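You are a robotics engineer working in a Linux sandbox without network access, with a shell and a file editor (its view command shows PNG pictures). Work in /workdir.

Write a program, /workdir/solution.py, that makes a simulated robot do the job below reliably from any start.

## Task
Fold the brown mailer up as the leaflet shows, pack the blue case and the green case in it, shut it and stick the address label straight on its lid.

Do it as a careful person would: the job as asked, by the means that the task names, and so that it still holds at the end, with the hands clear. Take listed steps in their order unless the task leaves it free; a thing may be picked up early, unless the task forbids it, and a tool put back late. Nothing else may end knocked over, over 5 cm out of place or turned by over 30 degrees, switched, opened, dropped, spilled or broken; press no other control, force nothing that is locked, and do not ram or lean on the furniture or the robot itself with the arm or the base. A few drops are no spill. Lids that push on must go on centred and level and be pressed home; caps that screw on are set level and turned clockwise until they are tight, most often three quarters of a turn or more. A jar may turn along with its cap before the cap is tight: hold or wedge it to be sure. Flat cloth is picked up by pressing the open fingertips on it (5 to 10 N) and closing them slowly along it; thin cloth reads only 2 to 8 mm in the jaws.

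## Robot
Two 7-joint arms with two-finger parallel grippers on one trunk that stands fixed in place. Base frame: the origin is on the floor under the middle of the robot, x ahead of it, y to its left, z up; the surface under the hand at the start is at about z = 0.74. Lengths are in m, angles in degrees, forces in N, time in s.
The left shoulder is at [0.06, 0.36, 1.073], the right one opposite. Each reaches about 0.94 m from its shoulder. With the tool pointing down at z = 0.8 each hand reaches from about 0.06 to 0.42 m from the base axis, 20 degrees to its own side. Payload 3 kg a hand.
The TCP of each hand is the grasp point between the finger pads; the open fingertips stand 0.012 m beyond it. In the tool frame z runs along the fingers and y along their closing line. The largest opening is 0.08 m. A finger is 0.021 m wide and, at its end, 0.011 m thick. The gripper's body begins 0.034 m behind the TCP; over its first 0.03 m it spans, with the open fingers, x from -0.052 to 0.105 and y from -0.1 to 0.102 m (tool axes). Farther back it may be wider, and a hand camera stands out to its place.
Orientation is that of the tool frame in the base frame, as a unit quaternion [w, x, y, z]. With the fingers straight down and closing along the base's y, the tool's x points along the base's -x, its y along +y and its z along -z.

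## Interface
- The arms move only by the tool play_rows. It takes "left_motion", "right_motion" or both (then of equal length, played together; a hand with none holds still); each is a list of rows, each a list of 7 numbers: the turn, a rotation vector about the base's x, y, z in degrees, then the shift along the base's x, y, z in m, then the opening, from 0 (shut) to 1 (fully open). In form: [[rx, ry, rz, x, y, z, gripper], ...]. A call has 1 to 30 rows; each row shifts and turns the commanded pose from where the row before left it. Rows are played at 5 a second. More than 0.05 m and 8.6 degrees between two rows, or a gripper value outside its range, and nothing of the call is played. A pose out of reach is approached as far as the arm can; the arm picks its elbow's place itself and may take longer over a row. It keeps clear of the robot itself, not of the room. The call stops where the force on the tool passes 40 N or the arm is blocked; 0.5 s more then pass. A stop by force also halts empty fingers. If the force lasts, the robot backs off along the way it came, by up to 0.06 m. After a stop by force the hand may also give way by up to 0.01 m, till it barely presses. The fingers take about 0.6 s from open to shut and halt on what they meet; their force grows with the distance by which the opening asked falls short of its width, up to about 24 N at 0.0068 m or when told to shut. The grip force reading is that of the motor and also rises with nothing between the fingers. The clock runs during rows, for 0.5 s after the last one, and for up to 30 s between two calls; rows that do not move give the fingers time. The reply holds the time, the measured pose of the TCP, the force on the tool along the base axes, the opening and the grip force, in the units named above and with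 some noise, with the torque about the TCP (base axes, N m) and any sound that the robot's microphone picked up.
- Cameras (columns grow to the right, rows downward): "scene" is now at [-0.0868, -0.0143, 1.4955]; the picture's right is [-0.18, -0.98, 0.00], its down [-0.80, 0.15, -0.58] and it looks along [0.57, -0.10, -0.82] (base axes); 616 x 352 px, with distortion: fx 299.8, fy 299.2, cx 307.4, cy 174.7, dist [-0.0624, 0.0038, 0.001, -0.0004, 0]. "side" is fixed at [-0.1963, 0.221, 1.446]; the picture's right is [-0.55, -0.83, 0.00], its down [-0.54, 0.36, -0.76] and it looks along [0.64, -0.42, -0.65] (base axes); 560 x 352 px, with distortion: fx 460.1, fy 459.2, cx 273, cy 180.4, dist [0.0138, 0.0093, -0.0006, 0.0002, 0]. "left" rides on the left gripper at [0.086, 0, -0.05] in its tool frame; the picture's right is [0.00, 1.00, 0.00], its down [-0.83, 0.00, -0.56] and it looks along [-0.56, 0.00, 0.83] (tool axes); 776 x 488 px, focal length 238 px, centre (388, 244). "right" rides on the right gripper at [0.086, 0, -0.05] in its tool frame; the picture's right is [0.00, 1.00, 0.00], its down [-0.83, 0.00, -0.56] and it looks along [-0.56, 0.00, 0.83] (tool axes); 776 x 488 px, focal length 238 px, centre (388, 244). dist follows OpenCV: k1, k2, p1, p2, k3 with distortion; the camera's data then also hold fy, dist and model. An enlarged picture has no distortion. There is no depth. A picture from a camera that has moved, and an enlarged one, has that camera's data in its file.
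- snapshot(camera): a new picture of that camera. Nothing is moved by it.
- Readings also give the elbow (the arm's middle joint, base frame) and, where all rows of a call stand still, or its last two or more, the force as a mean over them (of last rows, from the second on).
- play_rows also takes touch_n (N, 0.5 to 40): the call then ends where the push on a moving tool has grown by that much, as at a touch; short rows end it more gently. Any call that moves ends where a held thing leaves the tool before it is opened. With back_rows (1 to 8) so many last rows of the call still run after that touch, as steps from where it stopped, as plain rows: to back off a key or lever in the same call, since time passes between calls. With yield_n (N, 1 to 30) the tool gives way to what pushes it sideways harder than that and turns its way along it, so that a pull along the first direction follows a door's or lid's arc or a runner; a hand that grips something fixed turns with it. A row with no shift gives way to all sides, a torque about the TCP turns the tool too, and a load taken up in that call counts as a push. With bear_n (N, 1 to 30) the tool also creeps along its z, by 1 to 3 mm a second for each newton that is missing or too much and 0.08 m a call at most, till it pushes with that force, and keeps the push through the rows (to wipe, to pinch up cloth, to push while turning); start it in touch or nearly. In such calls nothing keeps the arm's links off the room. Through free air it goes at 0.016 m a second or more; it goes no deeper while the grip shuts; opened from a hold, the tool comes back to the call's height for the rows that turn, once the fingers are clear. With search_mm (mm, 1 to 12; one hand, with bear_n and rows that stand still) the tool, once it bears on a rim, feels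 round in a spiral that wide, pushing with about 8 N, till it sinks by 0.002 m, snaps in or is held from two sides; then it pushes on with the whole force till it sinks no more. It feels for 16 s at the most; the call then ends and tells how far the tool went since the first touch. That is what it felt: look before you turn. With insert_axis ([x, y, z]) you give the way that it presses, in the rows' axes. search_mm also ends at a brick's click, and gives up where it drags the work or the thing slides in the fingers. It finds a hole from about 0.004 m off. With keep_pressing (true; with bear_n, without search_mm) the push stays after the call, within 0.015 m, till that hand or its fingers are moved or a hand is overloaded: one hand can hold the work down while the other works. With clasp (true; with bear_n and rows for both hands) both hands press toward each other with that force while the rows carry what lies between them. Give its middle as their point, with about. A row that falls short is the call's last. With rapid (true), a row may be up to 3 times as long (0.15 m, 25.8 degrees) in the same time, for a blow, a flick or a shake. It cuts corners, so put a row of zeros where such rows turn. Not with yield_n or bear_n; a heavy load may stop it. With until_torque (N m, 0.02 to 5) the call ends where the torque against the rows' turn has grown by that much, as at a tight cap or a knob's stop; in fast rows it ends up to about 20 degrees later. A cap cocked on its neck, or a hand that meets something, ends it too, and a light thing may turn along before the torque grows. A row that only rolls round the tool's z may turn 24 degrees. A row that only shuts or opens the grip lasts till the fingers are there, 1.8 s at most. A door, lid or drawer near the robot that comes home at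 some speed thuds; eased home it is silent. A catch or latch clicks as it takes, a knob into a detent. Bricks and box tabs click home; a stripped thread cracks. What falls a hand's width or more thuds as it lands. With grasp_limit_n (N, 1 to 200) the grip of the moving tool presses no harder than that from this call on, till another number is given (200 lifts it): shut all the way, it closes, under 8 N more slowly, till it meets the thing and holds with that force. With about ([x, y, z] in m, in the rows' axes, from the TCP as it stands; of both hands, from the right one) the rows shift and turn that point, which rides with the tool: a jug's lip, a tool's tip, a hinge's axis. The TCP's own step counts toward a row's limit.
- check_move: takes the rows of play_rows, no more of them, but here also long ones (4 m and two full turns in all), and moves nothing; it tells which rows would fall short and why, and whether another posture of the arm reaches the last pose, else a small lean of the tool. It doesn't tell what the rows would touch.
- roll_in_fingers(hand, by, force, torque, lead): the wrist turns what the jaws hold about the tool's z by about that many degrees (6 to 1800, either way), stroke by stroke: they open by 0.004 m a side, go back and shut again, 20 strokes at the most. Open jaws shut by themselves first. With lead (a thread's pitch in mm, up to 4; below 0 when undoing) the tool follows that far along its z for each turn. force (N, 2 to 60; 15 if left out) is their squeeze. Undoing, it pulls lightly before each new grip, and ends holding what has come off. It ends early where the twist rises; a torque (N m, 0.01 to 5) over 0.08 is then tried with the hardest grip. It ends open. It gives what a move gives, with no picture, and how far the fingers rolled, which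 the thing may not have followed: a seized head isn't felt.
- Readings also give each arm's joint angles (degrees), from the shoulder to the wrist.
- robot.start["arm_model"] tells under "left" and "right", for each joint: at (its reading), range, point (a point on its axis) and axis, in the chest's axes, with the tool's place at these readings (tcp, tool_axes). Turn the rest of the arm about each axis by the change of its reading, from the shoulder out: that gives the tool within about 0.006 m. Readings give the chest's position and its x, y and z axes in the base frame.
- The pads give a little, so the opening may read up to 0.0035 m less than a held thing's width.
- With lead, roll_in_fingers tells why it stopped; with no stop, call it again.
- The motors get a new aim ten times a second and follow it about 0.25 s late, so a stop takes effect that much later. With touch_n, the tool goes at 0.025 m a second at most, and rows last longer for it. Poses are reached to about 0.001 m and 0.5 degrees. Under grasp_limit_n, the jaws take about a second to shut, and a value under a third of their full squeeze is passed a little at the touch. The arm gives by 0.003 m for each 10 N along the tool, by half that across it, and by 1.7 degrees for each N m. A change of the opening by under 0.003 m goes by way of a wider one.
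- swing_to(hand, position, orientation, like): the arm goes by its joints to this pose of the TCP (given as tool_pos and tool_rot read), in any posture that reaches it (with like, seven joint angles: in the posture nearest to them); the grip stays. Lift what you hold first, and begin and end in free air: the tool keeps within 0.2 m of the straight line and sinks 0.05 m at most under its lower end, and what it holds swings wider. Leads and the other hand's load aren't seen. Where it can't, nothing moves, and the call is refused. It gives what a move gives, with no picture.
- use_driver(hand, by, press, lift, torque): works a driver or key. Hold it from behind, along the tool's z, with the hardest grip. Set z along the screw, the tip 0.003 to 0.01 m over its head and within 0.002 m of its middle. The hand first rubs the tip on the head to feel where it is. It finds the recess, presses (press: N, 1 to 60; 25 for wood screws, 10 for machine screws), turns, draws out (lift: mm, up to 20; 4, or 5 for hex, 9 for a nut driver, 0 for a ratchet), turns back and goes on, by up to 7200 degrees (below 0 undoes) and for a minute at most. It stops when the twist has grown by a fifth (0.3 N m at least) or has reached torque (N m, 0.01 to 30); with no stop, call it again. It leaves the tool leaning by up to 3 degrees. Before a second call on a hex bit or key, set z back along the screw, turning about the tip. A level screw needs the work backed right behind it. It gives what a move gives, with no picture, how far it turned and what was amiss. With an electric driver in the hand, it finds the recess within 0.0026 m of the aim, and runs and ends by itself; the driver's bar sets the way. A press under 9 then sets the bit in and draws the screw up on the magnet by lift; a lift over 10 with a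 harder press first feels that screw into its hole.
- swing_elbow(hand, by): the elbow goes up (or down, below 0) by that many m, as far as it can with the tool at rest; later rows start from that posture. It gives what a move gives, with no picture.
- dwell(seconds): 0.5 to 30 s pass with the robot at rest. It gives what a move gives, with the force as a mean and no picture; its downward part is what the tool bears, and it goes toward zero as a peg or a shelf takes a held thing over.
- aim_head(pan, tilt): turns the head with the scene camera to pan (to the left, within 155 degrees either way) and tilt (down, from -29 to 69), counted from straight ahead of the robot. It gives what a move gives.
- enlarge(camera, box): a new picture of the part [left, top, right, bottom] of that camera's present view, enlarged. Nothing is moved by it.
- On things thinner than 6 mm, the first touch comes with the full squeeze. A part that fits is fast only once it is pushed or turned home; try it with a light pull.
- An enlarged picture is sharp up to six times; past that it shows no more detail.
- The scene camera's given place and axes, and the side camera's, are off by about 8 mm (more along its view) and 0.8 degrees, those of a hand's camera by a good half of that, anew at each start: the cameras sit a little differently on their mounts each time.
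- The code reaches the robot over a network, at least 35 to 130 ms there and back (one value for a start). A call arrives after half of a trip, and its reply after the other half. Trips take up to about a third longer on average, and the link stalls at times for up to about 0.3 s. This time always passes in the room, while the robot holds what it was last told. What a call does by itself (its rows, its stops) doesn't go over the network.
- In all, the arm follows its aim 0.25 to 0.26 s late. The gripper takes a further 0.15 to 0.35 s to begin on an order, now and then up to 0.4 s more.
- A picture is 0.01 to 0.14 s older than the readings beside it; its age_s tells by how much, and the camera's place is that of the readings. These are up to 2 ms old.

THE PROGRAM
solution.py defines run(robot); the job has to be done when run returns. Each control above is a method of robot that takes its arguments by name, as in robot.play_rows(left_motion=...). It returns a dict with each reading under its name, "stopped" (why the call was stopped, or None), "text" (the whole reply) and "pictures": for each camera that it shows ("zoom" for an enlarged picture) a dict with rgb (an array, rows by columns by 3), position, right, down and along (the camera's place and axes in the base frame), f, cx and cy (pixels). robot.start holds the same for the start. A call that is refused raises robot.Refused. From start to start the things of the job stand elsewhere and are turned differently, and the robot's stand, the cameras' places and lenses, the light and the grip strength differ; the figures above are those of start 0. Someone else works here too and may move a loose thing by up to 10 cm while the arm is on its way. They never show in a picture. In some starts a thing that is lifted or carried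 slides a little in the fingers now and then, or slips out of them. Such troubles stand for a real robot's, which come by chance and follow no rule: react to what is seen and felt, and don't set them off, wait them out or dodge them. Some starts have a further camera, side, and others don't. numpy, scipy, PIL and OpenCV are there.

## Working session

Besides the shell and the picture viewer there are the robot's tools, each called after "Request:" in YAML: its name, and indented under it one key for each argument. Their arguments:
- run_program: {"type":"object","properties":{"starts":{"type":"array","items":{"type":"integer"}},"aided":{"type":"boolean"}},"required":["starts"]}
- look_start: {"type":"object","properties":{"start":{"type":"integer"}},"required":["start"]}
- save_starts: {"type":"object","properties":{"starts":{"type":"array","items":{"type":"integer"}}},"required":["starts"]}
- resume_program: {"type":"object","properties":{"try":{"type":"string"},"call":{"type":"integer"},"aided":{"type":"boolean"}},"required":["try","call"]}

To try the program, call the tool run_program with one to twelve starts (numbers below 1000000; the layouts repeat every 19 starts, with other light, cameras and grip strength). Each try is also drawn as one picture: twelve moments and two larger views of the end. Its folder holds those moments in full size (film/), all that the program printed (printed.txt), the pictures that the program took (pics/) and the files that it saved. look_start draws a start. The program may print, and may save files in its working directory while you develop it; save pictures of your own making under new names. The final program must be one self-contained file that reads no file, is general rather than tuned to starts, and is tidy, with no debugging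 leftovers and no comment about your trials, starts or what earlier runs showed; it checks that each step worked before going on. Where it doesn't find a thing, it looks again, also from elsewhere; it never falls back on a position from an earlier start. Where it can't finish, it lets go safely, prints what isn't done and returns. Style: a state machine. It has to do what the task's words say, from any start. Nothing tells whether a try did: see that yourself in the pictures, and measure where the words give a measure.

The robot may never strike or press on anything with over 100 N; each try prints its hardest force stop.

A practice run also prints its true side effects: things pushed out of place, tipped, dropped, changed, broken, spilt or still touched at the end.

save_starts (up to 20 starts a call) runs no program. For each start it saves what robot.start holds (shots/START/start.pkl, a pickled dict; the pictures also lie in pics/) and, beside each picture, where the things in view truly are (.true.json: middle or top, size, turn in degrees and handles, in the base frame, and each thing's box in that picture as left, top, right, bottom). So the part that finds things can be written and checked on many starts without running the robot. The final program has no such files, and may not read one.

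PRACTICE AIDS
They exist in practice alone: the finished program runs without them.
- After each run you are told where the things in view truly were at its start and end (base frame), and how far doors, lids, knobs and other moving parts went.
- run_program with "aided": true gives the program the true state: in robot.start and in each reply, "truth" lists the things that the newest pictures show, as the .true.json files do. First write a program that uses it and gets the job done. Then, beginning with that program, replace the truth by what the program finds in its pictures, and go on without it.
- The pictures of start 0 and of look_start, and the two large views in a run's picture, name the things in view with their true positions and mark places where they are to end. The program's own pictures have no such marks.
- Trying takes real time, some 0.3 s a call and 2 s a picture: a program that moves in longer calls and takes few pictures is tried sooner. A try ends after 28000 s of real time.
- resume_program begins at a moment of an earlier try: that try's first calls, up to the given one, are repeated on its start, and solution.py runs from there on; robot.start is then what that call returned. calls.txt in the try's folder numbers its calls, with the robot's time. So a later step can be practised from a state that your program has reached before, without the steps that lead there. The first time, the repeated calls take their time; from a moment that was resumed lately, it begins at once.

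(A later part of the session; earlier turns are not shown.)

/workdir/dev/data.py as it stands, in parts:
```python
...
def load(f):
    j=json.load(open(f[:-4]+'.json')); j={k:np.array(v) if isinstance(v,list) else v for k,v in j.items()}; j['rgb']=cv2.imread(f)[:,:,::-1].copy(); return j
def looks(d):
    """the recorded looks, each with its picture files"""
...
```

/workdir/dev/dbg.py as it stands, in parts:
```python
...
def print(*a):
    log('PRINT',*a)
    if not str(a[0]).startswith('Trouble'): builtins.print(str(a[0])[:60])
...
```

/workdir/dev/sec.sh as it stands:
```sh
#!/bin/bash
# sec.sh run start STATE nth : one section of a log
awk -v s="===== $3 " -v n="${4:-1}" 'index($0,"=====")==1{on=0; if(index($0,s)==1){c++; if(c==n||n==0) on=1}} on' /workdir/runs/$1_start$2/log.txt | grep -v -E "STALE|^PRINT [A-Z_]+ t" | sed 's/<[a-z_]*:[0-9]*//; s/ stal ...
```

View /workdir/data/067/067_start13/film.png

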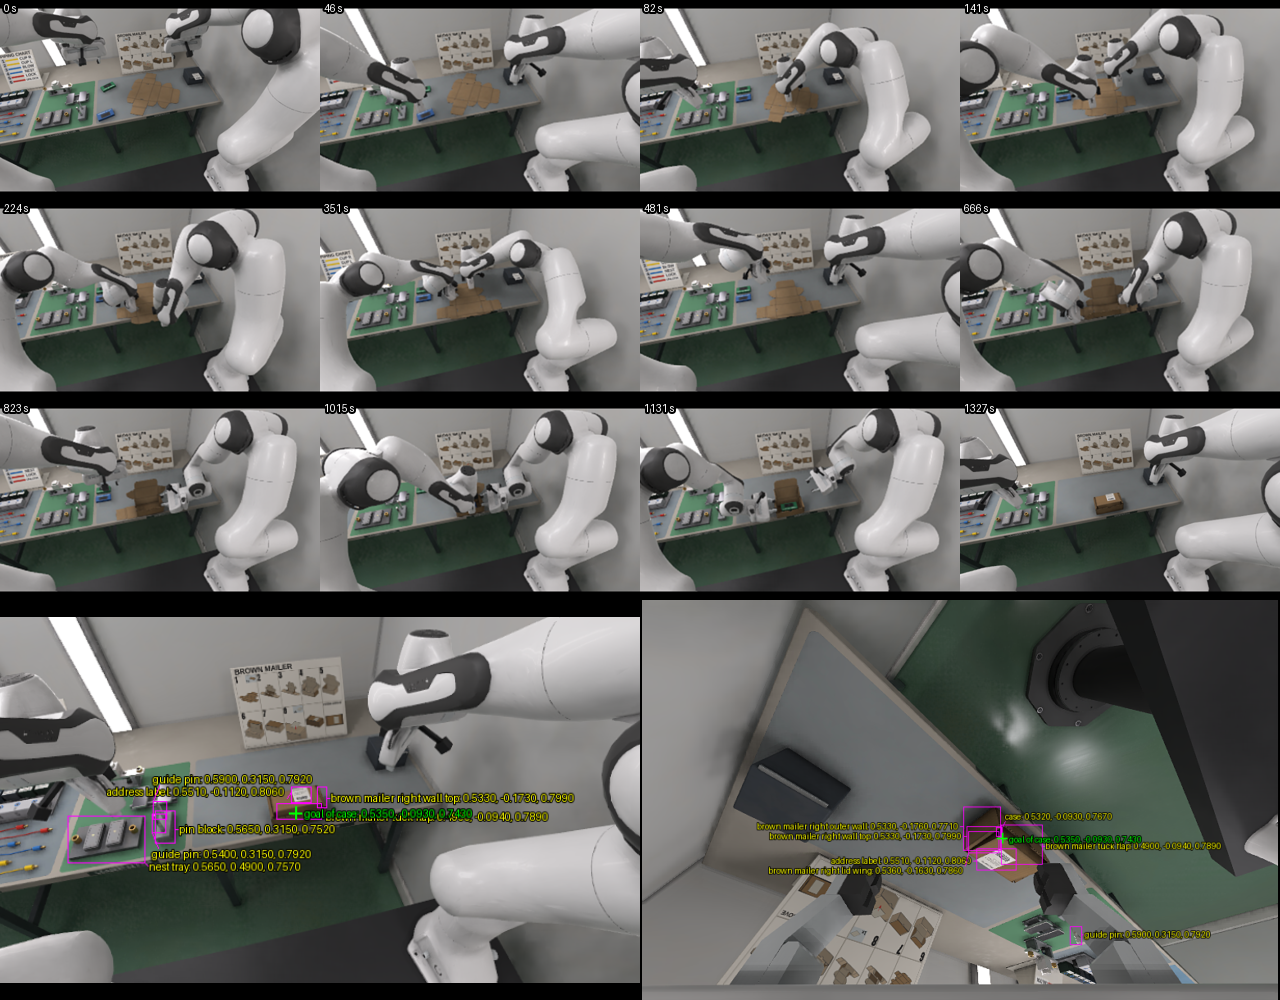

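```bash
cd /workdir/dev; cat > /tmp/a.py <<'E'
import pickle,sys,numpy as np
for k in sys.argv[1:]:
    L=pickle.load(open(f'/workdir/data/067/067_start{k}/looks.pkl','rb'))['looks']; last=None; print('##',k)
    for i,l in enumerate(L):
        if l['state'] not in('SHUT','HOME','LABEL','PRESS'): continue
        N={t['name'][13:]:t for t in l['truth'] if t['name'].startswith('brown mailer')}
        g=lambda n:N[n]['now'] if n in N else None
        lab=[t for t in l['truth'] if t['name']=='address label']
        print(i,l['state'],l['by'],{n:g(n) for n in('front wall','back wall','lid','tuck flap') if n in N},'tuckz',N.get('tuck flap',{}).get('centre',[0,0,None])[2],[(t['centre'],t['yaw'],t['tilt']) for t in lab[:1]],N.get('',{}).get('centre'),N.get('',{}).get('yaw'))
E
python /tmp/a.py 13 23 8 11| cut -c1-220; ./sec.sh 067 13 PRESS 0 150; cat lk.py; grep -n "def label_place" -A12 eyes.py
```

```text
## 13
105 SHUT tip_lid {'front wall': 84.8, 'back wall': 84.0, 'lid': -3.3, 'tuck flap': 42.4} tuckz 0.907 [([0.661, -0.47, 0.815], -90.0, 0)] [0.529, -0.094, 0.741] -89.0
106 SHUT expect {'front wall': 84.8, 'back wall': 91.3, 'lid': 83.1, 'tuck flap': 94.7} tuckz 0.783 [([0.661, -0.47, 0.815], -90.0, 0)] [0.529, -0.093, 0.741] -89.0
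107 HOME press_lid {'front wall': 84.8, 'lid': 83.0, 'tuck flap': 94.7} tuckz 0.783 [([0.661, -0.47, 0.815], -90.0, 0)] [0.529, -0.093, 0.741] -89.0
108 HOME press_home {'front wall': 84.7, 'lid': 87.0, 'tuck flap': 91.6} tuckz 0.777 [([0.661, -0.47, 0.815], -90.0, 0)] [0.529, -0.093, 0.741] -89.0
109 LABEL take_label {'front wall': 84.7, 'back wall': 90.9, 'lid': 86.8, 'tuck flap': 91.8} tuckz 0.777 [([0.661, -0.47, 0.815], -90.0, 0)] [0.529, -0.093, 0.741] -89.0
110 LABEL take_label {} tuckz None [([0.661, -0.47, 0.815], -90.0, 0)] [0.529, -0.093, 0.741] -89.0
111 LABEL take_label {} tuckz None [([0.661, -0.47, 0.815], -90.0, 0)] [0.529, -0.093, 0.741] -89.0
112 LABEL lay_label {'front wall': 84.7, 'back wall': 90.9, 'lid': 86.8, 'tuck flap': 91.8} tuckz 0.777 [([0.521, -0.112, 0.902], -89.0, 62)] [0.529, -0.093, 0.741] -89.0
113 LABEL lay_label {'front wall': 84.7, 'back wall': 90.9, 'lid': 86.8, 'tuck flap': 91.8} tuckz 0.777 [([0.523, -0.112, 0.852], -89.0, 62)] [0.529, -0.093, 0.741] -89.0
114 LABEL stick_label {'lid': 85.0} tuckz None [([0.548, -0.112, 0.806], -89.0, 8)] [0.529, -0.093, 0.741] -89.0
115 PRESS press_label {'tuck flap': 91.0} tuckz 0.789 [([0.551, -0.112, 0.806], -89.0, 9)] [0.531, -0.093, 0.741] -89.0
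## 23
122 SHUT tip_lid {'front wall': 84.9, 'back wall': 84.2, 'lid': -2.6, 'tuck flap': 41.0} tuckz 0.907 [([0.518, -0.371, 0.815], -80.0, 0)] [0.487, -0.042, 0.741] -88.0
123 SHUT expect {'front wall': 84.6, 'back wall': 91.3, 'lid': 91.6, 'tuck flap': 87.8} tuckz 0.77 [([0.518, -0.371, 0.815], -80.0, 0)] [0.488, -0.041, 0.741] -88.0
124 HOME press_lid {'front wall': 84.6, 'lid': 91.4, 'tuck flap': 88.0} tuckz 0.77 [([0.518, -0.371, 0.815], -80.0, 0)] [0.488, -0.041, 0.741] -88.0
125 HOME press_home {'front wall': 84.6, 'lid': 92.5, 'tuck flap': 86.8} tuckz 0.769 [([0.518, -0.371, 0.815], -80.0, 0)] [0.488, -0.041, 0.741] -88.0
126 LABEL take_label {'front wall': 84.6, 'back wall': 90.5, 'lid': 92.5, 'tuck flap': 86.8} tuckz 0.77 [([0.518, -0.371, 0.815], -80.0, 0)] [0.488, -0.041, 0.741] -88.0
127 LABEL take_label {} tuckz None [([0.518, -0.371, 0.815], -80.0, 0)] [0.488, -0.041, 0.741] -88.0
128 LABEL take_label {} tuckz None [([0.518, -0.371, 0.815], -80.0, 0)] [0.488, -0.041, 0.741] -88.0
129 LABEL lay_label {'front wall': 84.6, 'back wall': 90.5, 'lid': 92.5, 'tuck flap': 86.8} tuckz 0.77 [([0.483, -0.062, 0.902], -87.0, 62)] [0.488, -0.041, 0.741] -88.0
130 LABEL lay_label {'front wall': 84.6, 'back wall': 90.5, 'lid': 92.5, 'tuck flap': 86.8} tuckz 0.77 [([0.482, -0.06, 0.851], -87.0, 62)] [0.488, -0.041, 0.741] -88.0
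131 LABEL stick_label {} tuckz None [([0.486, -0.06, 0.798], -88.0, 3)] [0.497, -0.041, 0.741] -88.0
132 PRESS press_label {} tuckz None [([0.487, -0.06, 0.798], -88.0, 3)] [0.497, -0.041, 0.741] -88.0
## 8
103 SHUT tip_lid {'front wall': 84.9, 'back wall': 84.0, 'lid': -3.7, 'tuck flap': 41.5} tuckz 0.907 [([0.65, -0.473, 0.815], -63.0, 0)] [0.496, -0.088, 0.741] -88.0
104 SHUT expect {'front wall': 84.8, 'back wall': 88.8, 'lid': 94.1, 'tuck flap': 85.0} tuckz 0.77 [([0.65, -0.473, 0.815], -63.0, 0)] [0.496, -0.088, 0.741] -88.0
105 HOME press_lid {'front wall': 84.8, 'lid': 93.8, 'tuck flap': 85.3} tuckz 0.77 [([0.65, -0.473, 0.815], -63.0, 0)] [0.496, -0.088, 0.741] -88.0
106 HOME press_home {'front wall': 84.8, 'lid': 95.7, 'tuck flap': 83.2} tuckz 0.77 [([0.65, -0.473, 0.815], -63.0, 0)] [0.496, -0.088, 0.741] -88.0
107 LABEL take_label {'front wall': 84.8, 'back wall': 87.2, 'lid': 95.6, 'tuck flap': 83.3} tuckz 0.77 [([0.65, -0.473, 0.815], -63.0, 0)] [0.496, -0.087, 0.741] -88.0
108 LABEL take_label {} tuckz None [([0.65, -0.473, 0.815], -63.0, 0)] [0.496, -0.087, 0.741] -88.0
109 LABEL take_label {} tuckz None [([0.65, -0.473, 0.815], -63.0, 0)] [0.496, -0.087, 0.741] -88.0
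110 LABEL lay_label {'front wall': 84.8, 'back wall': 87.2, 'lid': 95.6, 'tuck flap': 83.3} tuckz 0.77 [([0.491, -0.105, 0.904], -88.0, 62)] [0.496, -0.087, 0.741] -88.0
111 LABEL lay_label {'front wall': 84.8, 'back wall': 87.2, 'lid': 95.6, 'tuck flap': 83.3} tuckz 0.77 [([0.492, -0.102, 0.853], -88.0, 62)] [0.496, -0.087, 0.741] -88.0
112 LABEL stick_label {} tuckz None [([0.5, -0.102, 0.799], -87.0, 2)] [0.5, -0.086, 0.741] -88.0
113 PRESS press_label {} tuckz None [([0.501, -0.102, 0.8], -87.0, 1)] [0.5, -0.086, 0.741] -88.0
## 11
97 SHUT tip_lid {'front wall': 84.8, 'back wall': 82.6, 'lid': -0.1, 'tuck flap': 40.2} tuckz 0.907 [([0.561, -0.444, 0.815], -69.0, 0)] [0.506, -0.052, 0.741] -89.0
98 SHUT expect {'front wall': 84.8, 'back wall': 88.5, 'lid': 94.4, 'tuck flap': 84.7} tuckz 0.77 [([0.561, -0.444, 0.815], -69.0, 0)] [0.508, -0.052, 0.741] -87.0
99 HOME press_lid {'front wall': 84.8, 'lid': 94.1, 'tuck flap': 85.0} tuckz 0.77 [([0.561, -0.444, 0.815], -69.0, 0)] [0.508, -0.052, 0.741] -87.0
100 HOME press_home {'front wall': 84.8, 'lid': 95.5, 'tuck flap': 83.5} tuckz 0.77 [([0.561, -0.444, 0.815], -69.0, 0)] [0.508, -0.052, 0.741] -87.0
101 LABEL take_label {'front wall': 84.8, 'back wall': 87.4, 'lid': 95.4, 'tuck flap': 83.5} tuckz 0.77 [([0.561, -0.444, 0.815], -69.0, 0)] [0.508, -0.052, 0.741] -87.0
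102 LABEL take_label {} tuckz None [([0.561, -0.444, 0.815], -69.0, 0)] [0.508, -0.052, 0.741] -87.0
103 LABEL take_label {} tuckz None [([0.561, -0.444, 0.815], -69.0, 0)] [0.508, -0.052, 0.741] -87.0
104 LABEL lay_label {'front wall': 84.8, 'back wall': 87.4, 'lid': 95.4, 'tuck flap': 83.5} tuckz 0.77 [([0.504, -0.068, 0.9], -87.0, 62)] [0.508, -0.052, 0.741] -87.0
105 LABEL lay_label {'front wall': 84.8, 'back wall': 87.4, 'lid': 95.4, 'tuck flap': 83.5} tuckz 0.77 [([0.504, -0.07, 0.852], -87.0, 62)] [0.508, -0.052, 0.741] -87.0
106 LABEL stick_label {} tuckz None [([0.527, -0.067, 0.799], -87.0, 3)] [0.513, -0.052, 0.741] -88.0
107 PRESS press_label {} tuckz None [([0.529, -0.067, 0.799], -87.0, 3)] [0.513, -0.052, 0.741] -88.0
===== PRESS call 954
955 t1272 rise:1016 R p[245 -103 281.3] F[ 0  1 -1] w0.1
956 t1275 swing:237 R p[8 18 252.4] F[0 0 0] w0.1 q[ 15   6  14 123  -2  51 -62]
957 t1277 approach:1036 R p[9 19 97.0] F[-1  1  1] w0.1
958 t1279 land:1055 R p[8 19 77.2] F[-1  0  2] w0.1
959 t1281 bear:993 R p[8 19 74.1] F[-1  0  2] w0.1
960 t1282 bear:993 R p[8 18 72.2] F[ 1 -2  9] w0.1
961 t1284 press_label:1553 R p[8 19 95.8] F[1 0 0] w0.1
962 t1285 approach:1036 R p[31 18 98.0] F[-1  0  0] w0.1
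963 t1287 land:1055 R p[31 18 75.6] F[ 1 -1  2] w0.1
964 t1289 bear:993 R p[31 18 74.0] F[ 0 -1  3] w0.1
965 t1290 bear:993 R p[31 20 71.6] F[ 2 -3 10] w0.1
966 t1291 press_label:1553 R p[31 20 97.3] F[0 0 0] w0.1
967 t1292 approach:1036 R p[9 -4 95.4] F[1 0 0] w0.1
968 t1294 land:1055 R p[8 -3 75.0] F[0 0 2] w0.1
969 t1296 bear:993 R p[7 -3 72.3] F[ 1 -1  0] w0.1
970 t1298 bear:993 R p[8 -3 70.2] F[ 1 -3  9] w0.1
971 t1298 press_label:1553 R p[8 -4 96.9] F[ 1 -1  0] w0.1
972 t1299 approach:1036 R p[31 -3 97.4] F[1 0 0] w0.1
973 t1302 land:1055 R p[31 -3 75.0] F[-1  0  1] w0.1
974 t1303 bear:993 R p[31 -4 70.8] F[1 0 2] w0.1
975 t1305 bear:993 R p[31 -5 70.2] F[ 1 -2 10] w0.1
976 t1306 press_label:1553 R p[31 -3 97.0] F[0 1 1] w0.1
977 t1307 approach:1036 R p[6 41 95.8] F[0 0 0] w0.1
978 t1309 land:1055 R p[7 41 76.8] F[ 0 -2  4] w0.1
979 t1311 bear:993 R p[7 41 76.7] F[1 0 5] w0.1
980 t1312 bear:993 R p[8 41 72.3] F[ 0 -3  8] w0.1
981 t1313 press_label:1553 R p[7 40 97.8] F[ 0 -1 -2] w0.1
982 t1314 approach:1036 R p[31 40 98.9] F[0 1 0] w0.1
983 t1316 land:1055 R p[31 40 76.1] F[ 0 -1  2] w0.1
984 t1318 bear:993 R p[31 40 76.0] F[ 0 -1  4] w0.1
985 t1320 bear:993 R p[31 40 74.7] F[ 1 -2  8] w0.1
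986 t1320 press_label:1553 R p[32 41 95.4] F[0 0 0] w0.1
987 t1321 press_label:1554 R p[32 41 154.1] F[0 0 0] w0.1
988 t1324 rise:1016 R p[30 40 250.0] F[0 0 1] w80.0
989 t1326 swing:237 R p[245 -103 282.2] F[0 0 0] w80.0 q[ -7 -28  10 154   6  54 -47]
PRINT label on lid [19.8 24. ] 1.8
   find_stuck_label 115 #992 m0.89/0.57 cpu0.5 @531 -92 -88.6 fw=84 bw=87 lid=88 tuck=88 lfe=93 lbe=96 low=89 lwt=95 liw=85 llw=96 rfe=93 rbe=96 row=9
PRINT The mailer is folded, packed, shut and labelled.
"""lk.py run start look[,look..] [cams] : pictures of looks"""
import sys,glob,pickle,cv2,numpy as np
def files(d):
    calls=[int(l.split()[0]) for l in open(d+'/calls.txt') if l.split()[-1] in('snapshot','enlarge')]
    F=sorted((f for f in glob.glob(d+'/pics/*.png') if '/000_' not in f),key=lambda f:int(f.split('/')[-1].split('_')[0]))
    if len(F)!=len(calls): print('mismatch',len(F),len(calls))
    return dict(zip(calls,F))
if __name__=='__main__':
    d='/workdir/runs/%s_start%s'%tuple(sys.argv[1:3]); M=files(d); L=pickle.load(open(d+'/looks.pkl','rb'))['looks']; cams=sys.argv[4].split(',') if len(sys.argv)>4 else('left','right','zoom','scene')
    ims=[]
    for i in map(int,sys.argv[3].split(',')):
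        for n,c in L[i]['pics']:
            if c in cams:
                im=cv2.resize(cv2.imread(M[n]),(660,415)); im=(255*(im/max(60,np.percentile(im,99))).clip(0,1)**.8).astype('u1'); cv2.putText(im,'%d %s'%(i,M[n].split('/')[-1]),(4,16),0,.5,(0,255,255),1); ims.append(im)
    k=min(3,len(ims)) if len(ims)!=4 else 2; ims+=[ims[0]*0]*(-len(ims)%k); cv2.imwrite('/tmp/m.png',np.vstack([np.hstack(ims[i:i+k]) for i in range(0,len(ims),k)]))
253:    def label_place(self):
254-        return Site(self.site.point((LABEL_X, WALL * cos(self.angles["back wall"]), 0)), self.site.yaw)
255-
256-    def find_stuck_label(self):
257-        views = self.check_mailer()
258-        x, y, yaw = self.state(self.label_place(), {})
259-        return self.fit_label(views, self.STUCK_LABEL, around(x, 24, 3), around(y, 40, 4), around(yaw, 20, 5), block((-36, 36), (-25, 0, 25), [RIM_Z]))
```

```bash
cd /workdir/dev; sed -i "s#d='/workdir/runs/%s_start%s'%tuple(sys.argv\[1:3\]);#d='/workdir/runs/%s_start%s'%tuple(sys.argv[1:3]); d=d if glob.glob(d+'/pics/*.png') else '/workdir/data/%s/%s'%(sys.argv[1],d.split('/')[-1]);#" lk.py; python lk.py 067 13 108,115 left,right,zoom; for k in 13 11; do ./sec.sh 067 $k SHUT 0 130;  ./sec.sh 067 $k HOME 0 130; done
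```

```text
===== SHUT call 880
881 t1156 rise:1016 R p[34 -0 253.8] F[ 0  0 -1] w56.1
882 t1160 swing:237 R p[15 58 252.0] F[-1  0  0] w56.1 q[ -6  27  34  97  -5  81 -62]
883 t1160 travel:1027 R p[15 56 239.8] F[-1 -1  0] w56.1
   look 105 #886 m0.96 cpu0.3 @529 -93 -88.8 fw=86 bw=83 tuck=41 lfe=93 lbe=96 low=90 lwt=95 liw=85 llw=96 rfe=93 rbe=96 row=90 rw
887 t1162 tip_lid:1450 R p[15 96 179.6] F[0 1 0] w56.1
888 t1165 tip_lid:1453 R p[15 26 150.4] F[1 2 2] w56.1
889 t1168 tip_lid:1454 R p[15 22 128.2] F[ 1 -1  3] w49.3
890 t1170 tip_lid:1455 R p[14 20 121.2] F[0 1 2] w38.3
891 t1175 tuck_in:1466 R p[14 -14 85.3] F[0 0 6] w42.5
892 t1177 tuck_in:1467 R p[14 -21 86.9] F[0 4 3] w62.6
893 t1178 tuck_in:1468 R p[13 -22 82.0] F[ 1 -1  6] w61.5
894 t1181 bear:993 R p[14 -20 79.3] F[ 2 -1  9] w61.7
895 t1182 tuck_in:1470 R p[13 -22 88.8] F[0 0 0] w61.8
896 t1184 tuck_in:1471 R p[15 -23 149.1] F[-1 -1  0] w61.8
   look 106 #899 m0.96 cpu0.8 @528 -93 -89.1 fw=86 bw=92 lid=96 tuck=90 lfe=93 lbe=96 low=91 lwt=95 liw=85 llw=96 rfe=93 rbe=96 ro
===== HOME call 899
900 t1187 rise:1016 R p[15 -23 248.5] F[-1  0  0] w0.0
901 t1190 swing:237 R p[16 -23 253.1] F[0 0 0] w0.0 q[ -9   0  39 132   0  49 -62]
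902 t1192 travel:1027 R p[13 -24 104.5] F[-1  0  0] w0.0
   look 107 #905 m0.95 cpu0.2 @528 -93 -89.0 fw=86 bw=92 lid=96 tuck=90 lfe=93 lbe=96 low=89 lwt=95 liw=85 llw=96 rfe=93 rbe=96 ro
906 t1193 press_lid:1481 R p[16 -25 112.3] F[0 0 0] w0.0
907 t1197 press_lid:1482 R p[15 -22 77.7] F[ 0 -1  1] w0.0
908 t1199 bear:993 R p[15 -24 68.2] F[ 4 -4 18] w0.0
909 t1201 press_lid:1484 R p[15 -25 79.0] F[1 0 0] w0.0
910 t1202 press_lid:1485 R p[15 -24 137.3] F[0 0 0] w0.0
   look 108 #913 m0.96 cpu0.3 @529 -93 -88.9 fw=86 bw=91 lid=88 tuck=88 lfe=93 lbe=96 low=90 lwt=95 liw=85 llw=96 rfe=93 rbe=96 ro
===== SHUT call 800
801 t991 rise:1016 R p[33 -2 255.7] F[-1  0  0] w56.1
802 t994 swing:237 R p[15 58 252.2] F[0 1 0] w56.1 q[ -5  27  38  98  -5  80 -57]
803 t995 travel:1027 R p[16 58 239.3] F[0 0 0] w56.1
   look 97 #806 m0.96 cpu0.4 @506 -51 -88.6 fw=86 bw=83 tuck=41 lfe=93 lbe=94 low=90 lwt=95 liw=85 llw=100 rfe=94 rbe=95 row=90 rw
807 t996 tip_lid:1450 R p[15 98 181.6] F[ 0 -1  0] w56.1
808 t1000 tip_lid:1453 R p[15 26 151.2] F[-2  0  2] w56.2
809 t1002 tip_lid:1454 R p[15 23 127.9] F[ 1 -2  5] w50.8
810 t1003 tip_lid:1455 R p[16 23 123.0] F[ 2 -4 10] w39.1
811 t1008 tuck_in:1466 R p[15 -14 83.5] F[0 0 4] w43.7
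812 t1010 tuck_in:1467 R p[14 -23 84.5] F[0 3 2] w63.2
813 t1012 tuck_in:1468 R p[14 -22 80.4] F[1 0 5] w62.9
814 t1014 bear:993 R p[14 -22 76.5] F[ 0 -1  9] w62.4
815 t1015 tuck_in:1470 R p[13 -22 88.4] F[0 0 0] w62.9
816 t1016 tuck_in:1471 R p[14 -24 148.2] F[1 0 0] w62.9
   look 98 #819 m0.96/0.96 cpu1.5 @508 -51 -87.2 fw=86 bw=89 lid=98 tuck=90 lfe=93 lbe=94 low=90 lwt=95 liw=85 llw=100 rfe=94 rbe=
===== HOME call 819
820 t1020 rise:1016 R p[13 -26 250.4] F[0 0 0] w0.1
821 t1023 swing:237 R p[16 -21 252.6] F[ 1 -1  1] w0.1 q[ -3   1  37 130  -1  49 -57]
822 t1024 travel:1027 R p[13 -18 104.3] F[0 0 0] w0.1
   look 99 #825 m0.96 cpu0.3 @508 -51 -87.3 fw=86 bw=89 lid=98 tuck=90 lfe=93 lbe=94 low=89 lwt=95 liw=85 llw=100 rfe=94 rbe=95 ro
826 t1026 press_lid:1481 R p[15 -21 111.2] F[-1  0  1] w0.1
827 t1029 press_lid:1482 R p[14 -22 76.6] F[ 0  1 -1] w0.1
828 t1032 bear:993 R p[13 -19 68.8] F[ 1 -1 16] w0.1
829 t1033 press_lid:1484 R p[13 -22 77.5] F[0 0 0] w0.1
830 t1034 press_lid:1485 R p[14 -22 136.3] F[0 0 0] w0.1
   look 100 #833 m0.96 cpu0.4 @508 -51 -87.4 fw=85 bw=88 lid=91 tuck=88 lfe=93 lbe=94 low=90 lwt=95 liw=85 llw=100 rfe=94 rbe=95 r
```

View /tmp/m.png

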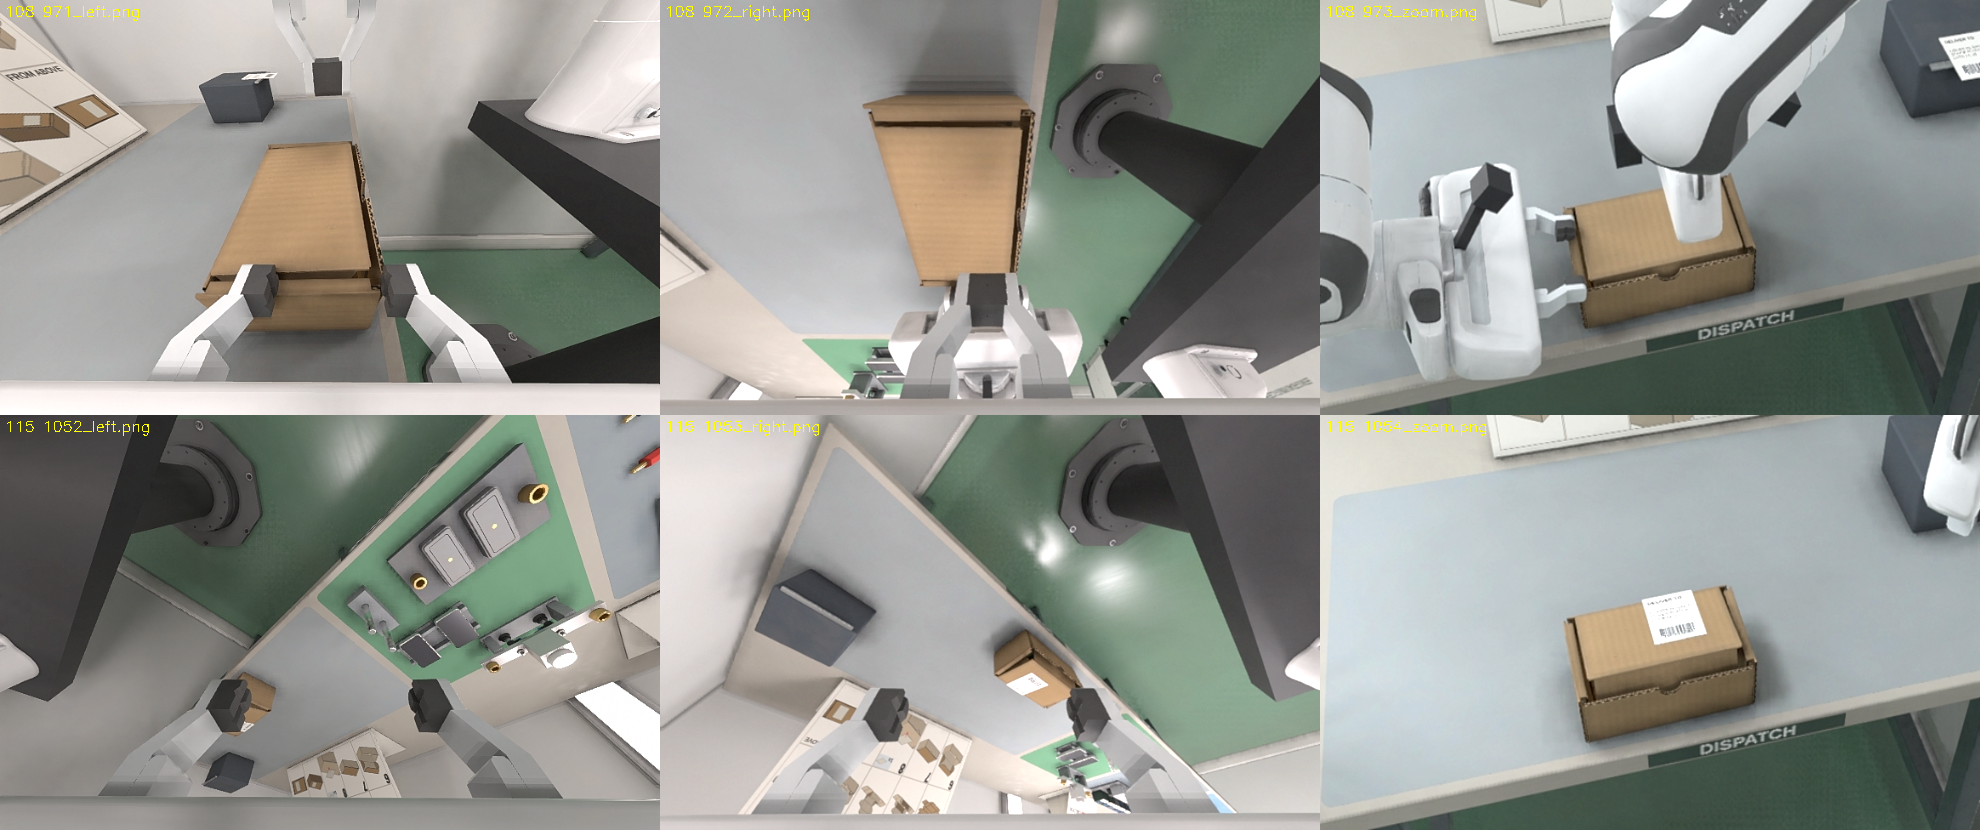

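```bash
cd /workdir/dev; ./sec.sh 067 23 RIGHT_EARS 2 250; ./sec.sh 067 23 RIGHT_EARS 4 200 | head -30; ./sec.sh 067 8 RIGHT_WALL 1 220; grep -h "40 N\|blocked" /workdir/runs/067_start*/log.txt | grep -v ^PRINT | cut -c1-230
```

```text
===== RIGHT_EARS call 513
514 t634 let_go:1088 L p[-170 1 71.6] F[0 0 1] w67.4
515 t635 hold:1077 L p[-171 -0 66.2] F[0 0 1] w67.4
   look 61 #518 m0.97 cpu0.2 @463 35 -93.5 fw=84 bw=78 lid=3 lfe=-14 lbe=-13 rfe=93 rbe=-12
519 t636 hold:1079 L p[-150 1 32.9] F[ 0  0 -1] w67.4
520 t638 land:1055 L p[-150 -0 21.0] F[-1  0  0] w67.4
521 t640 bear:993 L p[-150 0 17.1] F[1 0 4] w67.4
522 t641 bear:993 L p[-150 0 16.8] F[ 0 -2 11] w67.4
523 t642 bear:993 L p[-150 0 16.6] F[ 0 -5 25] w67.4
524 t643 approach:1036 R p[148 7 46.6] F[0 1 0] w45.9
525 t645 fold_ear:1242 L p[-150 0 17.2] F[-1 -1  4] w67.5 q[ -10   29   29  141   66   17 -142] R p[147 65 49.3] F[ 0 -1  0] w45.9 q[  2  34  10 130  95  60  17] right joints allow a turn about the tool's z of: [100.0, -220.0] the right wrist leant o
PRINT Trouble folding the right ears in: the right hand was stopped: stopped in row 3 (right hand): the arm was blocked (hand on something outside)
526 t646 draw_off:1051 R p[147 65 49.3] F[0 0 0] w54.3
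527 t648 draw_off:1051 R p[190 64 69.0] F[-8 -4  3] w54.3
528 t649 draw_off:1051 R p[194 66 97.3] F[0 1 0] w54.3
===== RIGHT_EARS call 543
544 t667 let_go:1088 L p[-170 1 72.2] F[1 1 0] w67.4
545 t668 hold:1077 L p[-170 -1 68.6] F[-1  0  0] w67.4
   look 63 #548 m0.97 cpu0.3 @463 36 -93.5 fw=84 bw=78 lid=3 lfe=-14 lbe=-13 rfe=93 rbe=-12
549 t669 hold:1079 L p[-149 0 34.0] F[0 0 0] w67.4
550 t671 land:1055 L p[-150 -0 20.5] F[0 0 0] w67.4
551 t673 bear:993 L p[-151 -0 18.1] F[ 0 -1  3] w67.4
552 t674 bear:993 L p[-151 -0 17.8] F[ 1 -2 12] w67.4
553 t676 bear:993 L p[-151 -0 17.6] F[ 1 -5 25] w67.4
554 t677 approach:1036 R p[146 4 49.6] F[0 0 0] w46.3
555 t678 fold_ear:1242 R p[147 110 48.5] F[0 0 0] w46.3
   look 64 #558 m0.97 cpu0.2 @463 36 -93.5 fw=84 bw=78 lid=3 lfe=-14 lbe=-13 rfe=93 rbe=-12
559 t679 fold_ear:1245 R p[122 109 39.1] F[1 0 0] w46.3
560 t684 fold_ear:1246 R p[79 62 40.2] F[ 0  0 -1] w46.4
561 t686 fold_ear:1250 R p[79 46 38.9] F[2 0 0] w6.0
562 t688 fold_ear:1251 R p[101 37 39.1] F[ 0  0 -1] w51.6
563 t689 fold_ear:1252 R p[146 35 58.0] F[0 0 0] w51.6
   look 65 #566 m0.96 cpu0.3 @463 37 -93.6 fw=84 bw=85 lid=4 lfe=-14 lbe=-13 rfe=92 rbe=92
===== RIGHT_WALL call 459
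460 t572 rise:1016 R p[33 106 252.9] F[ 1 -1  1] w0.0
461 t577 swing:237 R p[221 -12 252.0] F[0 0 0] w0.0 q[ 17 -20  -3 155   8  36   9]
462 t579 travel:1027 R p[221 -10 87.5] F[ 0 -1  0] w0.0
   look 57 #465 m0.98 cpu0.2 @481 -29 -91.6 fw=84 bw=87 lid=6 lfe=-14 lbe=-14 rfe=88 rbe=96 rwt=14 riw=18 TRUE riw:3.5 rwt:28.5
466 t581 roll_side:1284 R p[221 -9 34.3] F[0 0 0] w0.0
467 t584 roll_side:1285 R p[182 -10 48.6] F[1 0 0] w0.0
468 t586 roll_side:1286 R p[120 -8 77.5] F[1 0 1] w74.1
469 t589 roll_side:1287 R p[74 -9 60.6] F[1 0 2] w50.1
470 t591 roll_side:1288 R p[72 -10 39.1] F[0 1 2] w29.8
471 t593 latch_side:1300 L p[-151 -2 18.0] F[ 0 -1  2] w68.1 q[  -3   32   31  136   70   12 -136] R p[79 -10 36.3] F[0 0 1] w13.1 q[ 52  26 -17 139  25  18  15] right joints allow a turn about the tool's z of: [130.0, -
PRINT Trouble rolling the right side in: the right hand was stopped: stopped in row 4 (right hand): the force on the tool passed its limit at 40 N 
472 t594 draw_off:1051 R p[79 -10 36.1] F[0 0 0] w21.3
473 t596 draw_off:1051 R p[81 -10 86.9] F[0 0 0] w21.3
474 t598 draw_off:1051 R p[81 -10 117.0] F[0 1 0] w21.3
495 t662 draw:1101<make_room:1807 L p[-106 -3 14.9] F[ 0 -1  3] w53.9 q[ 14  29  12 137 -22  16 -44] R p[358 -35 281.9] F[-1  0  0] w79.9 q[ -8 -28  11 154   6  54 -47] left joints allow a turn about the tool's z of: [190.0, -220.
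351 t433 draw:1101<make_room:1807 L p[-163 16 14.8] F[0 1 0] w54.1 q[ 23  20   5 157 -31   3 -28] R p[324 65 282.4] F[1 0 0] w80.2 q[ -9 -28  12 154   7  54 -48] left joints allow a turn about the tool's z of: [210.0, -220.0] stop
337 t426 draw:1101<make_room:1807 L p[-249 -2 15.5] F[2 0 1] w53.6 q[ 10  25   6 145 -15  11 -60] R p[305 -63 282.2] F[0 0 0] w80.0 q[ -8 -28  11 154   7  54 -47] left joints allow a turn about the tool's z of: [180.0, -240.0] sto
548 t685 fold_ear:1242<fold_ears:1857 L p[-144 24 60.5] F[-1  1  0] w46.2 q[  0  31  12 133  94  59  17] R p[96 -16 73.4] F[ 2 -2 25] w46.2 q[  1  26  10 142 106  63   8] left joints allow a turn about the tool's z of: [220.0, -10
68 t87 drag:1574<arrange:1791 L p[33 619 282.2] F[0 0 1] w80.1 q[ -8 -28  11 154   6  54 -47] R p[9 98 16.2] F[-1  0  1] w14.2 q[ 18  24   4 145 -10  10 -59] right joints allow a turn about the tool's z of: [230.0, -190.0] stops s
80 t99 drag:1574<arrange:1791 L p[24 568 281.6] F[ 1  1 -1] w80.1 q[ -8 -28  11 154   6  54 -47] R p[22 41 13.7] F[-1  0  2] w0.0 q[ 17  26   4 143  -9  12 -61] right joints allow a turn about the tool's z of: [230.0, -190.0] stop
92 t109 drag:1574<arrange:1791 L p[30 545 281.6] F[1 0 0] w80.1 q[ -8 -28  11 154   6  54 -47] R p[33 15 14.4] F[1 0 1] w0.0 q[ 16  26   5 142 -10  12 -61] right joints allow a turn about the tool's z of: [230.0, -190.0] stops so 
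104 t121 drag:1574<arrange:1791 L p[32 536 281.6] F[0 0 0] w80.1 q[ -8 -28  11 154   6  54 -47] R p[28 27 14.9] F[0 0 0] w0.0 q[ 17  26   5 141 -11  13 -57] right joints allow a turn about the tool's z of: [230.0, -190.0] stops so
21 t26 take_case:1328<take_case:1753 L p[-31 -356 27.9] F[0 0 0] w72.0 q[  -2   22   13  147  -23   12 -101] R p[199 181 281.7] F[0 0 0] w80.0 q[ -7 -28  10 154   6  54 -47] left joints allow a turn about the tool's z of: [140.0, 
319 t388 approach:1036<raise_flap:1115 L p[-38 221 83.3] F[-2  0 -1] w59.7 q[  1  33  26 115 -19  40 -48] R p[66 151 18.4] F[0 1 0] w39.9 q[   4   41   32  122   60   14 -125] left joints allow a turn about the tool's z of: [180.0
429 t531 draw:1101<make_room:1807 L p[-167 2 14.3] F[ 0 -1  0] w53.5 q[ 17  19   1 161 -40   0 -30] R p[384 46 282.4] F[-1 -1  1] w80.1 q[ -8 -28  11 154   7  54 -47] left joints allow a turn about the tool's z of: [200.0, -230.0]
510 t628 fold_ear:1242<fold_ears:1857 L p[-149 -1 19.3] F[0 0 4] w67.5 q[ -10   28   28  141   65   18 -142] R p[145 51 49.5] F[0 0 0] w46.2 q[  2  33  10 132  96  60  16] right joints allow a turn about the tool's z of: [100.0, -
525 t645 fold_ear:1242<fold_ears:1857 L p[-150 0 17.2] F[-1 -1  4] w67.5 q[ -10   29   29  141   66   17 -142] R p[147 65 49.3] F[ 0 -1  0] w45.9 q[  2  34  10 130  95  60  17] right joints allow a turn about the tool's z of: [100
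540 t661 fold_ear:1242<fold_ears:1857 L p[-149 1 17.9] F[-1  0  3] w67.4 q[ -10   29   30  141   65   17 -142] R p[150 88 48.8] F[0 0 0] w46.0 q[  1  36  10 126  92  60  20] right joints allow a turn about the tool's z of: [90.0, 
857 t1070 carry:1333<pack_case:1351 L p[-160 -64 99.9] F[1 0 0] w0.1 q[ 21   7   9 155 -37  11 -23] R p[86 -12 73.4] F[-1 -1 25] w45.5 q[  0  26  11 144 107  63   7] left joints allow a turn about the tool's z of: [210.0, -150.0] 
879 t1091 carry:1333<take_case:1330 L p[-210 30 43.3] F[-1  0 -1] w0.0 q[ 11  23  10 140 -14  17 -56] R p[85 -13 73.3] F[ 0  0 23] w45.2 q[  0  26  11 144 107  63   7] left joints allow a turn about the tool's z of: [190.0, -230.0
67 t74 drag:1574<arrange:1791 L p[227 584 281.7] F[ 0  0 -1] w80.0 q[ -7 -28  10 154   6  54 -47] R p[32 7 15.6] F[-1  0  3] w0.0 q[  4  24   6 148 -14   9 -67] right joints allow a turn about the tool's z of: [240.0, -180.0] stop
79 t86 drag:1574<arrange:1791 L p[224 574 281.7] F[ 0 -1  0] w80.0 q[ -7 -28  10 154   6  54 -47] R p[32 17 14.5] F[-1  0  1] w0.0 q[  6  24   6 147 -16   9 -62] right joints allow a turn about the tool's z of: [240.0, -180.0] sto
446 t544 fold_ear:1242<fold_ears:1857 L p[-151 -0 18.4] F[ 0 -1  3] w67.9 q[   1   33   31  134   70   11 -134] R p[146 114 52.2] F[ 0  0 -1] w45.5 q[-11  39  10 120  76  65  24] right joints allow a turn about the tool's z of: [9
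67 t72 drag:1574<arrange:1791 L p[-516 15 281.9] F[ 0  1 -2] w79.6 q[ -6 -28  10 154   6  54 -47] R p[13 67 14.9] F[-1 -1  3] w13.4 q[ 13  25   6 146 -15  10 -56] right joints allow a turn about the tool's z of: [230.0, -190.0] st
237 t273 approach:1036<raise_flap:1115 L p[-37 217 78.6] F[ 0 -1 -2] w59.9 q[  6  43  30 100 -25  48 -41] R p[77 50 17.9] F[-1  3  5] w76.4 q[   4   28   28  140   88   13 -149] left joints allow a turn about the tool's z of: [180
463 t556 fold_ear:1242<fold_ears:1857 L p[-149 1 19.2] F[0 0 3] w68.4 q[   0   33   31  135   69   12 -135] R p[147 25 47.8] F[0 0 0] w46.3 q[-11  32  11 135  83  63  15] right joints allow a turn about the tool's z of: [100.0, -2
471 t593 latch_side:1300<roll_side:1289 L p[-151 -2 18.0] F[ 0 -1  2] w68.1 q[  -3   32   31  136   70   12 -136] R p[79 -10 36.3] F[0 0 1] w13.1 q[ 52  26 -17 139  25  18  15] right joints allow a turn about the tool's z of: [130
493 t625 latch_side:1300<roll_side:1289 L p[-148 0 18.7] F[ 0 -4 24] w68.1 q[  -3   33   31  135   67   13 -135] R p[77 -10 35.0] F[-1  1  0] w12.4 q[ 54  26 -18 138  26  18  14] right joints allow a turn about the tool's z of: [1
```

```bash
cd /workdir/dev; cat consts.py | cut -c1-2500 | head -1; cat t.py t5.py; cat kin.py
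```

```text
LAYOUTS=[(0.268,-0.562,0.456,-0.49),(0.42,-0.518,0.675,-0.398),(0.368,-0.514,0.571,-0.422),(0.324,-0.514,0.498,-0.437),(0.224,-0.514,0.513,-0.339),(0.32,-0.566,0.416,-0.479),(0.524,-0.514,0.797,-0.39),(0.372,-0.562,0.434,-0.477),(0.424,-0.562,0.65,-0.473),(0.268,-0.614,0.549,-0.439),(0.42,-0.514,0.64,-0.358),(0.428,-0.514,0.561,-0.444),(0.42,-0.514,0.625,-0.434),(0.472,-0.562,0.661,-0.47),(0.276,-0.566,0.551,-0.466),(0.32,-0.614,0.603,-0.527),(0.424,-0.514,0.496,-0.402),(0.424,-0.518,0.515,-0.418),(0.416,-0.518,0.629,-0.439)]
"""harness: exec library + mock"""
import sys,io,contextlib,re; sys.path.insert(0,'/workdir/dev')
from mock import Mock,FULL
for f in('core.py','kin.py','shape.py','fold.py'): exec(compile(open('/workdir/dev/'+f).read(),f,'exec'))
np.set_printoptions(precision=1,suppress=True,linewidth=200)
class MockEyes:
    def __init__(s,r,err): s.r=r; s.err=err; s.check_mailer()
    def check_mailer(s):
        t=s.r.truth()[0]; S=Site(vec(*t['centre'][:2],.74),t['yaw']); s.site=Site(S.point((*s.err[:2],0)),S.yaw+s.err[2]); s.angles={FULL[k]:v for k,v in s.r.ang().items()}
    def foresee(s,*g): pass
    def foresee_move(s,*a): pass
    def label_place(s): return Site(s.site.point((19,0,0)),s.site.yaw)
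    def slopes(s): return s.angles['back wall'],s.angles['back wall']+s.angles['lid']
    def case(s,i): t=s.r.truth()[1+i]; return Site(vec(*t['centre'][:2],.74),t['yaw'])
def simple_swing(self,hand,pose,*later): self.swing_to(hand,pose,np.zeros(7))
Hands.swing=simple_swing; REC=[]
_play=Hands.play; VERB=[0]
def play(self,paths,*a,**k):
    f=sys._getframe(1)
    while f.f_code.co_name in('move','move_both','bear','play','carry'): f=f.f_back
    for h,p in paths.items(): REC.extend((h,f.f_code.co_name,x,None) for x in p)
    out=_play(self,paths,*a,**k)
    if VERB[0] and f.f_code.co_name not in('travel','fly_over','hold','land','let_go'): self.robot.log('%s:%d w%.1f'%(f.f_code.co_name[:9],f.f_lineno,self.width(next(iter(paths)))))
    return out
Hands.play=play
def setup(err=(0,0,0),**kw):
    r=Mock(c=(.5,0),yaw=-90,edge=.2,**kw); H=Hands(r); E=MockEyes(r,err); G.r=r; G.E=E; return r,Worker(H,E,'left'),Worker(H,E,'right')
class G: pass
def par(f,jobs):
    import multiprocessing as mp
    global _w
    def _w(j):
        o=io.StringIO()
        with contextlib.redirect_stdout(o):
            try: f(*j)
            except Trouble as e: print('TROUBLE',e); G.r.log('x')
        return '%s\n%s'%(j,o.getvalue())
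    with mp.Pool(2) as p:
        for s in p.imap(_w,jobs): print(s,end='',flush=True)
def boxed(err=(0,0,0),packed=False,cases=(),now={},**sets):
    S=dict(fw=76,bw=76,lid=12,tuck=-8,rfe=88,lfe=88,rbe=88,lbe=88,row=47,low=47,rwt=47,lwt=47,riw=58,liw=58); S.update(sets)
    r,L,R=setup(err,sets=S,now={**dict(fw=89,bw=89,row=89.5,low=89.5,rwt=90,lwt=90,riw=90.5,liw=90.5),**now},cases=[(.504,0,.7512,-90),(.504,0,.7674,-90)] if packed else cases)
    log=r.log
    def short(t):
        o=io.StringIO()
        with contextlib.redirect_stdout(o): log(t)
        print(re.sub(r' ([lr]([fb]e|ow|wt|iw))=\S+|latch','',o.getvalue()),end='')
    r.log=short; return r,L,R
from t4 import *
def go2(err,mu,gain,tuck,lid): go(err,mu,gain,0,tuck=tuck,lid=lid)
par(go2,[((0,0,0),.85,1,66,42),((0,-3,0),1.1,1,54,44)])


class Arm:
    """Kinematics of one arm, used to choose postures with the elbow up, off the joints' limits and off the wall."""

    EASY = np.radians([0, 0, 15, 110, 0, 70, -45])
    WEIGHTS = vec(0.15, 0.1, 0.3, 0, 0.2, 0.1, 0.1)
    MARGINS = np.radians([25, 25, 25, 15, 25, 25, 25])
    WALL_MARGIN = 0.06

    def __init__(self, hand, model, reply):
        self.wall = -np.inf
        chest, axes = np.array(reply["chest position"]), np.array(reply["chest axes"]).T
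        self.at = np.radians(model["at"])
        self.low, self.high = np.radians(model["range"]).T
        self.points = chest + np.array(model["point"]) @ axes.T
        self.axes = np.array([unit(axes @ axis) for axis in model["axis"]])
        self.tcp = chest + axes @ model["tcp"]
        self.tool = Rotation.from_matrix(axes @ np.array(model["tool_axes"]).T).as_matrix()
        self.cover(1 if hand == "right" else -1)

    def cover(self, side):
        """Covers the arm with balls; each is moved by the joints before its link."""
        points, axes = self.points, self.axes
        wrist = points[5] - axes[5] * ((points[5] - points[4]) @ axes[5])
        forearm = axes[4] * np.sign(axes[4] @ (wrist - points[3]))
        bulge = axes[5] * side

        def tool(*at):
            return self.tcp + self.tool @ at

        rods = [(2, points[1], points[2], 0.06), (3, points[3] - 0.06 * axes[3], points[3] + 0.06 * axes[3], 0.06),
                (4, wrist - 0.33 * forearm, wrist - 0.2 * forearm, 0.06), (5, wrist - 0.2 * forearm + 0.07 * bulge, wrist + 0.085 * bulge, 0.045),
                (5, wrist + 0.06 * bulge, wrist, 0.052), (6, wrist, tool(0, 0, -0.21), 0.052), (7, tool(0, 0, -0.25), tool(0, 0, -0.13), 0.045),
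                (7, tool(0, -0.078, -0.07), tool(0, 0.078, -0.07), 0.035), (7, tool(-0.038, 0, -0.065), tool(0.095, 0, -0.067), 0.02)]
        self.links = np.repeat([link for link, *_ in rods], 7)
        self.centres = np.vstack([np.linspace(a, b, 7) for _, a, b, _ in rods])
        self.radii = np.repeat([radius for *_, radius in rods], 7)

    def chain(self, q):
        """The tool's pose, the balls' centres, and the joints' points and axes at these angles."""
        turns, shifts = [np.eye(3)], [np.zeros(3)]
        for point, step in zip(self.points, Rotation.from_rotvec(self.axes * (q - self.at)[:, None]).as_matrix()):
            shifts.append(shifts[-1] + turns[-1] @ (point - step @ point))
            turns.append(turns[-1] @ step)
        turns, shifts = np.array(turns), np.array(shifts)
        return (Pose(turns[7] @ self.tcp + shifts[7], turns[7] @ self.tool, 0),
                np.einsum("nij,nj->ni", turns[self.links], self.centres) + shifts[self.links],
                np.einsum("nij,nj->ni", turns[:7], self.points) + shifts[:7], np.einsum("nij,nj->ni", turns[:7], self.axes))

    def balls(self, q):
        return self.chain(q)[1]

    def discomfort(self, q, balls):
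        """How far a posture is from the easy one, and how near to the joints' limits and to the wall."""
        return (self.WEIGHTS * (q - self.EASY), 3 * np.maximum(0, self.MARGINS - np.minimum(q - self.low, self.high - q)),
                15 * np.maximum(0, self.wall + self.WALL_MARGIN + self.radii - balls[:, 1]) * (self.links < 7))

    def strain(self, q):
        return np.sum(np.concatenate(self.discomfort(q, self.balls(q))) ** 2)

    def solve(self, pose, seed):
        """A comfortable posture near `seed` that reaches the pose, or None."""
        moved = np.arange(7) < self.links[:, None]

        def residuals(q):
            tool, balls, _, _ = self.chain(q)
            return np.concatenate([(tool.p - pose.p) * 300, np.radians(turn_between(pose.R, tool.R)) * 60, [q[2] - seed[2]], *self.discomfort(q, balls)])

        def slopes(q):
            tool, balls, points, axes = self.chain(q)
            _, crowded, walled = self.discomfort(q, balls)
            sideways = np.cross(axes, balls[:, None] - points)[..., 1] * moved * (walled > 0)[:, None]
            return np.vstack([np.cross(axes, tool.p - points).T * 300, axes.T * 60, np.eye(7)[2], np.diag(self.WEIGHTS),
                              3 * np.diag((crowded > 0) * np.sign(2 * q - self.low - self.high)), -15 * sideways])

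        fit = least_squares(residuals, np.clip(seed, self.low + 0.07, self.high - 0.07), slopes,
                            bounds=(self.low + 0.06, self.high - 0.06), max_nfev=40, ftol=1e-3)
        return fit.x if np.linalg.norm(fit.fun[:6]) < 0.5 else None

    def follow(self, q, path):
        """The postures on the way from pose to pose with the least motion, or None if the arm can't follow."""
        way = [q]
        for pose in path:
            for _ in range(60):
                tool, _, points, axes = self.chain(way[-1])
                error = np.r_[pose.p - tool.p, np.radians(turn_between(tool.R, pose.R)) / 4]
                size = np.linalg.norm(error)
                if size < 2 * MM:
                    break
                slopes = np.vstack([np.cross(axes, tool.p - points).T, axes.T / 4])
                way.append(np.clip(way[-1] + np.linalg.pinv(slopes) @ error * min(1, 0.025 / size), self.low + 0.05, self.high - 0.05))
            else:
                return None
        return way

    def postures(self, path):
        """The postures in which to begin a path, each after the worst strain on the way, the best first."""
        found = []
        for key in {1, len(path) // 2, len(path) - 1} if len(path) > 1 else {0}:
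            for elbow, twist, roll in ((0, 0, -140), (-10, 0, -45), (30, 0, -45), (0, 0, 60), (10, 110, -45), (10, -70, -140)):
                q = self.solve(path[key], np.radians([20, 20, elbow, 110, twist, 55, roll]))
                before = q is not None and self.follow(q, path[:key][::-1])
                after = before and self.follow(q, path[key + 1:])
                if after:
                    found.append((max(self.strain(passed) for passed in before + after), before[-1]))
        return sorted(found, key=lambda posture: posture[0])

    def effort(self, path):
        return min((strain for strain, _ in self.postures(path)), default=np.inf)

    def wall_gap(self, q):
        return ((self.balls(q)[:, 1] - self.radii).min() - self.wall) / MM

    def gap(self, q, other, other_q):
        """The least distance to the other arm, in mm."""
        return (np.linalg.norm(self.balls(q)[:, None] - other.balls(other_q), axis=2) - self.radii[:, None] - other.radii).min() / MM
```

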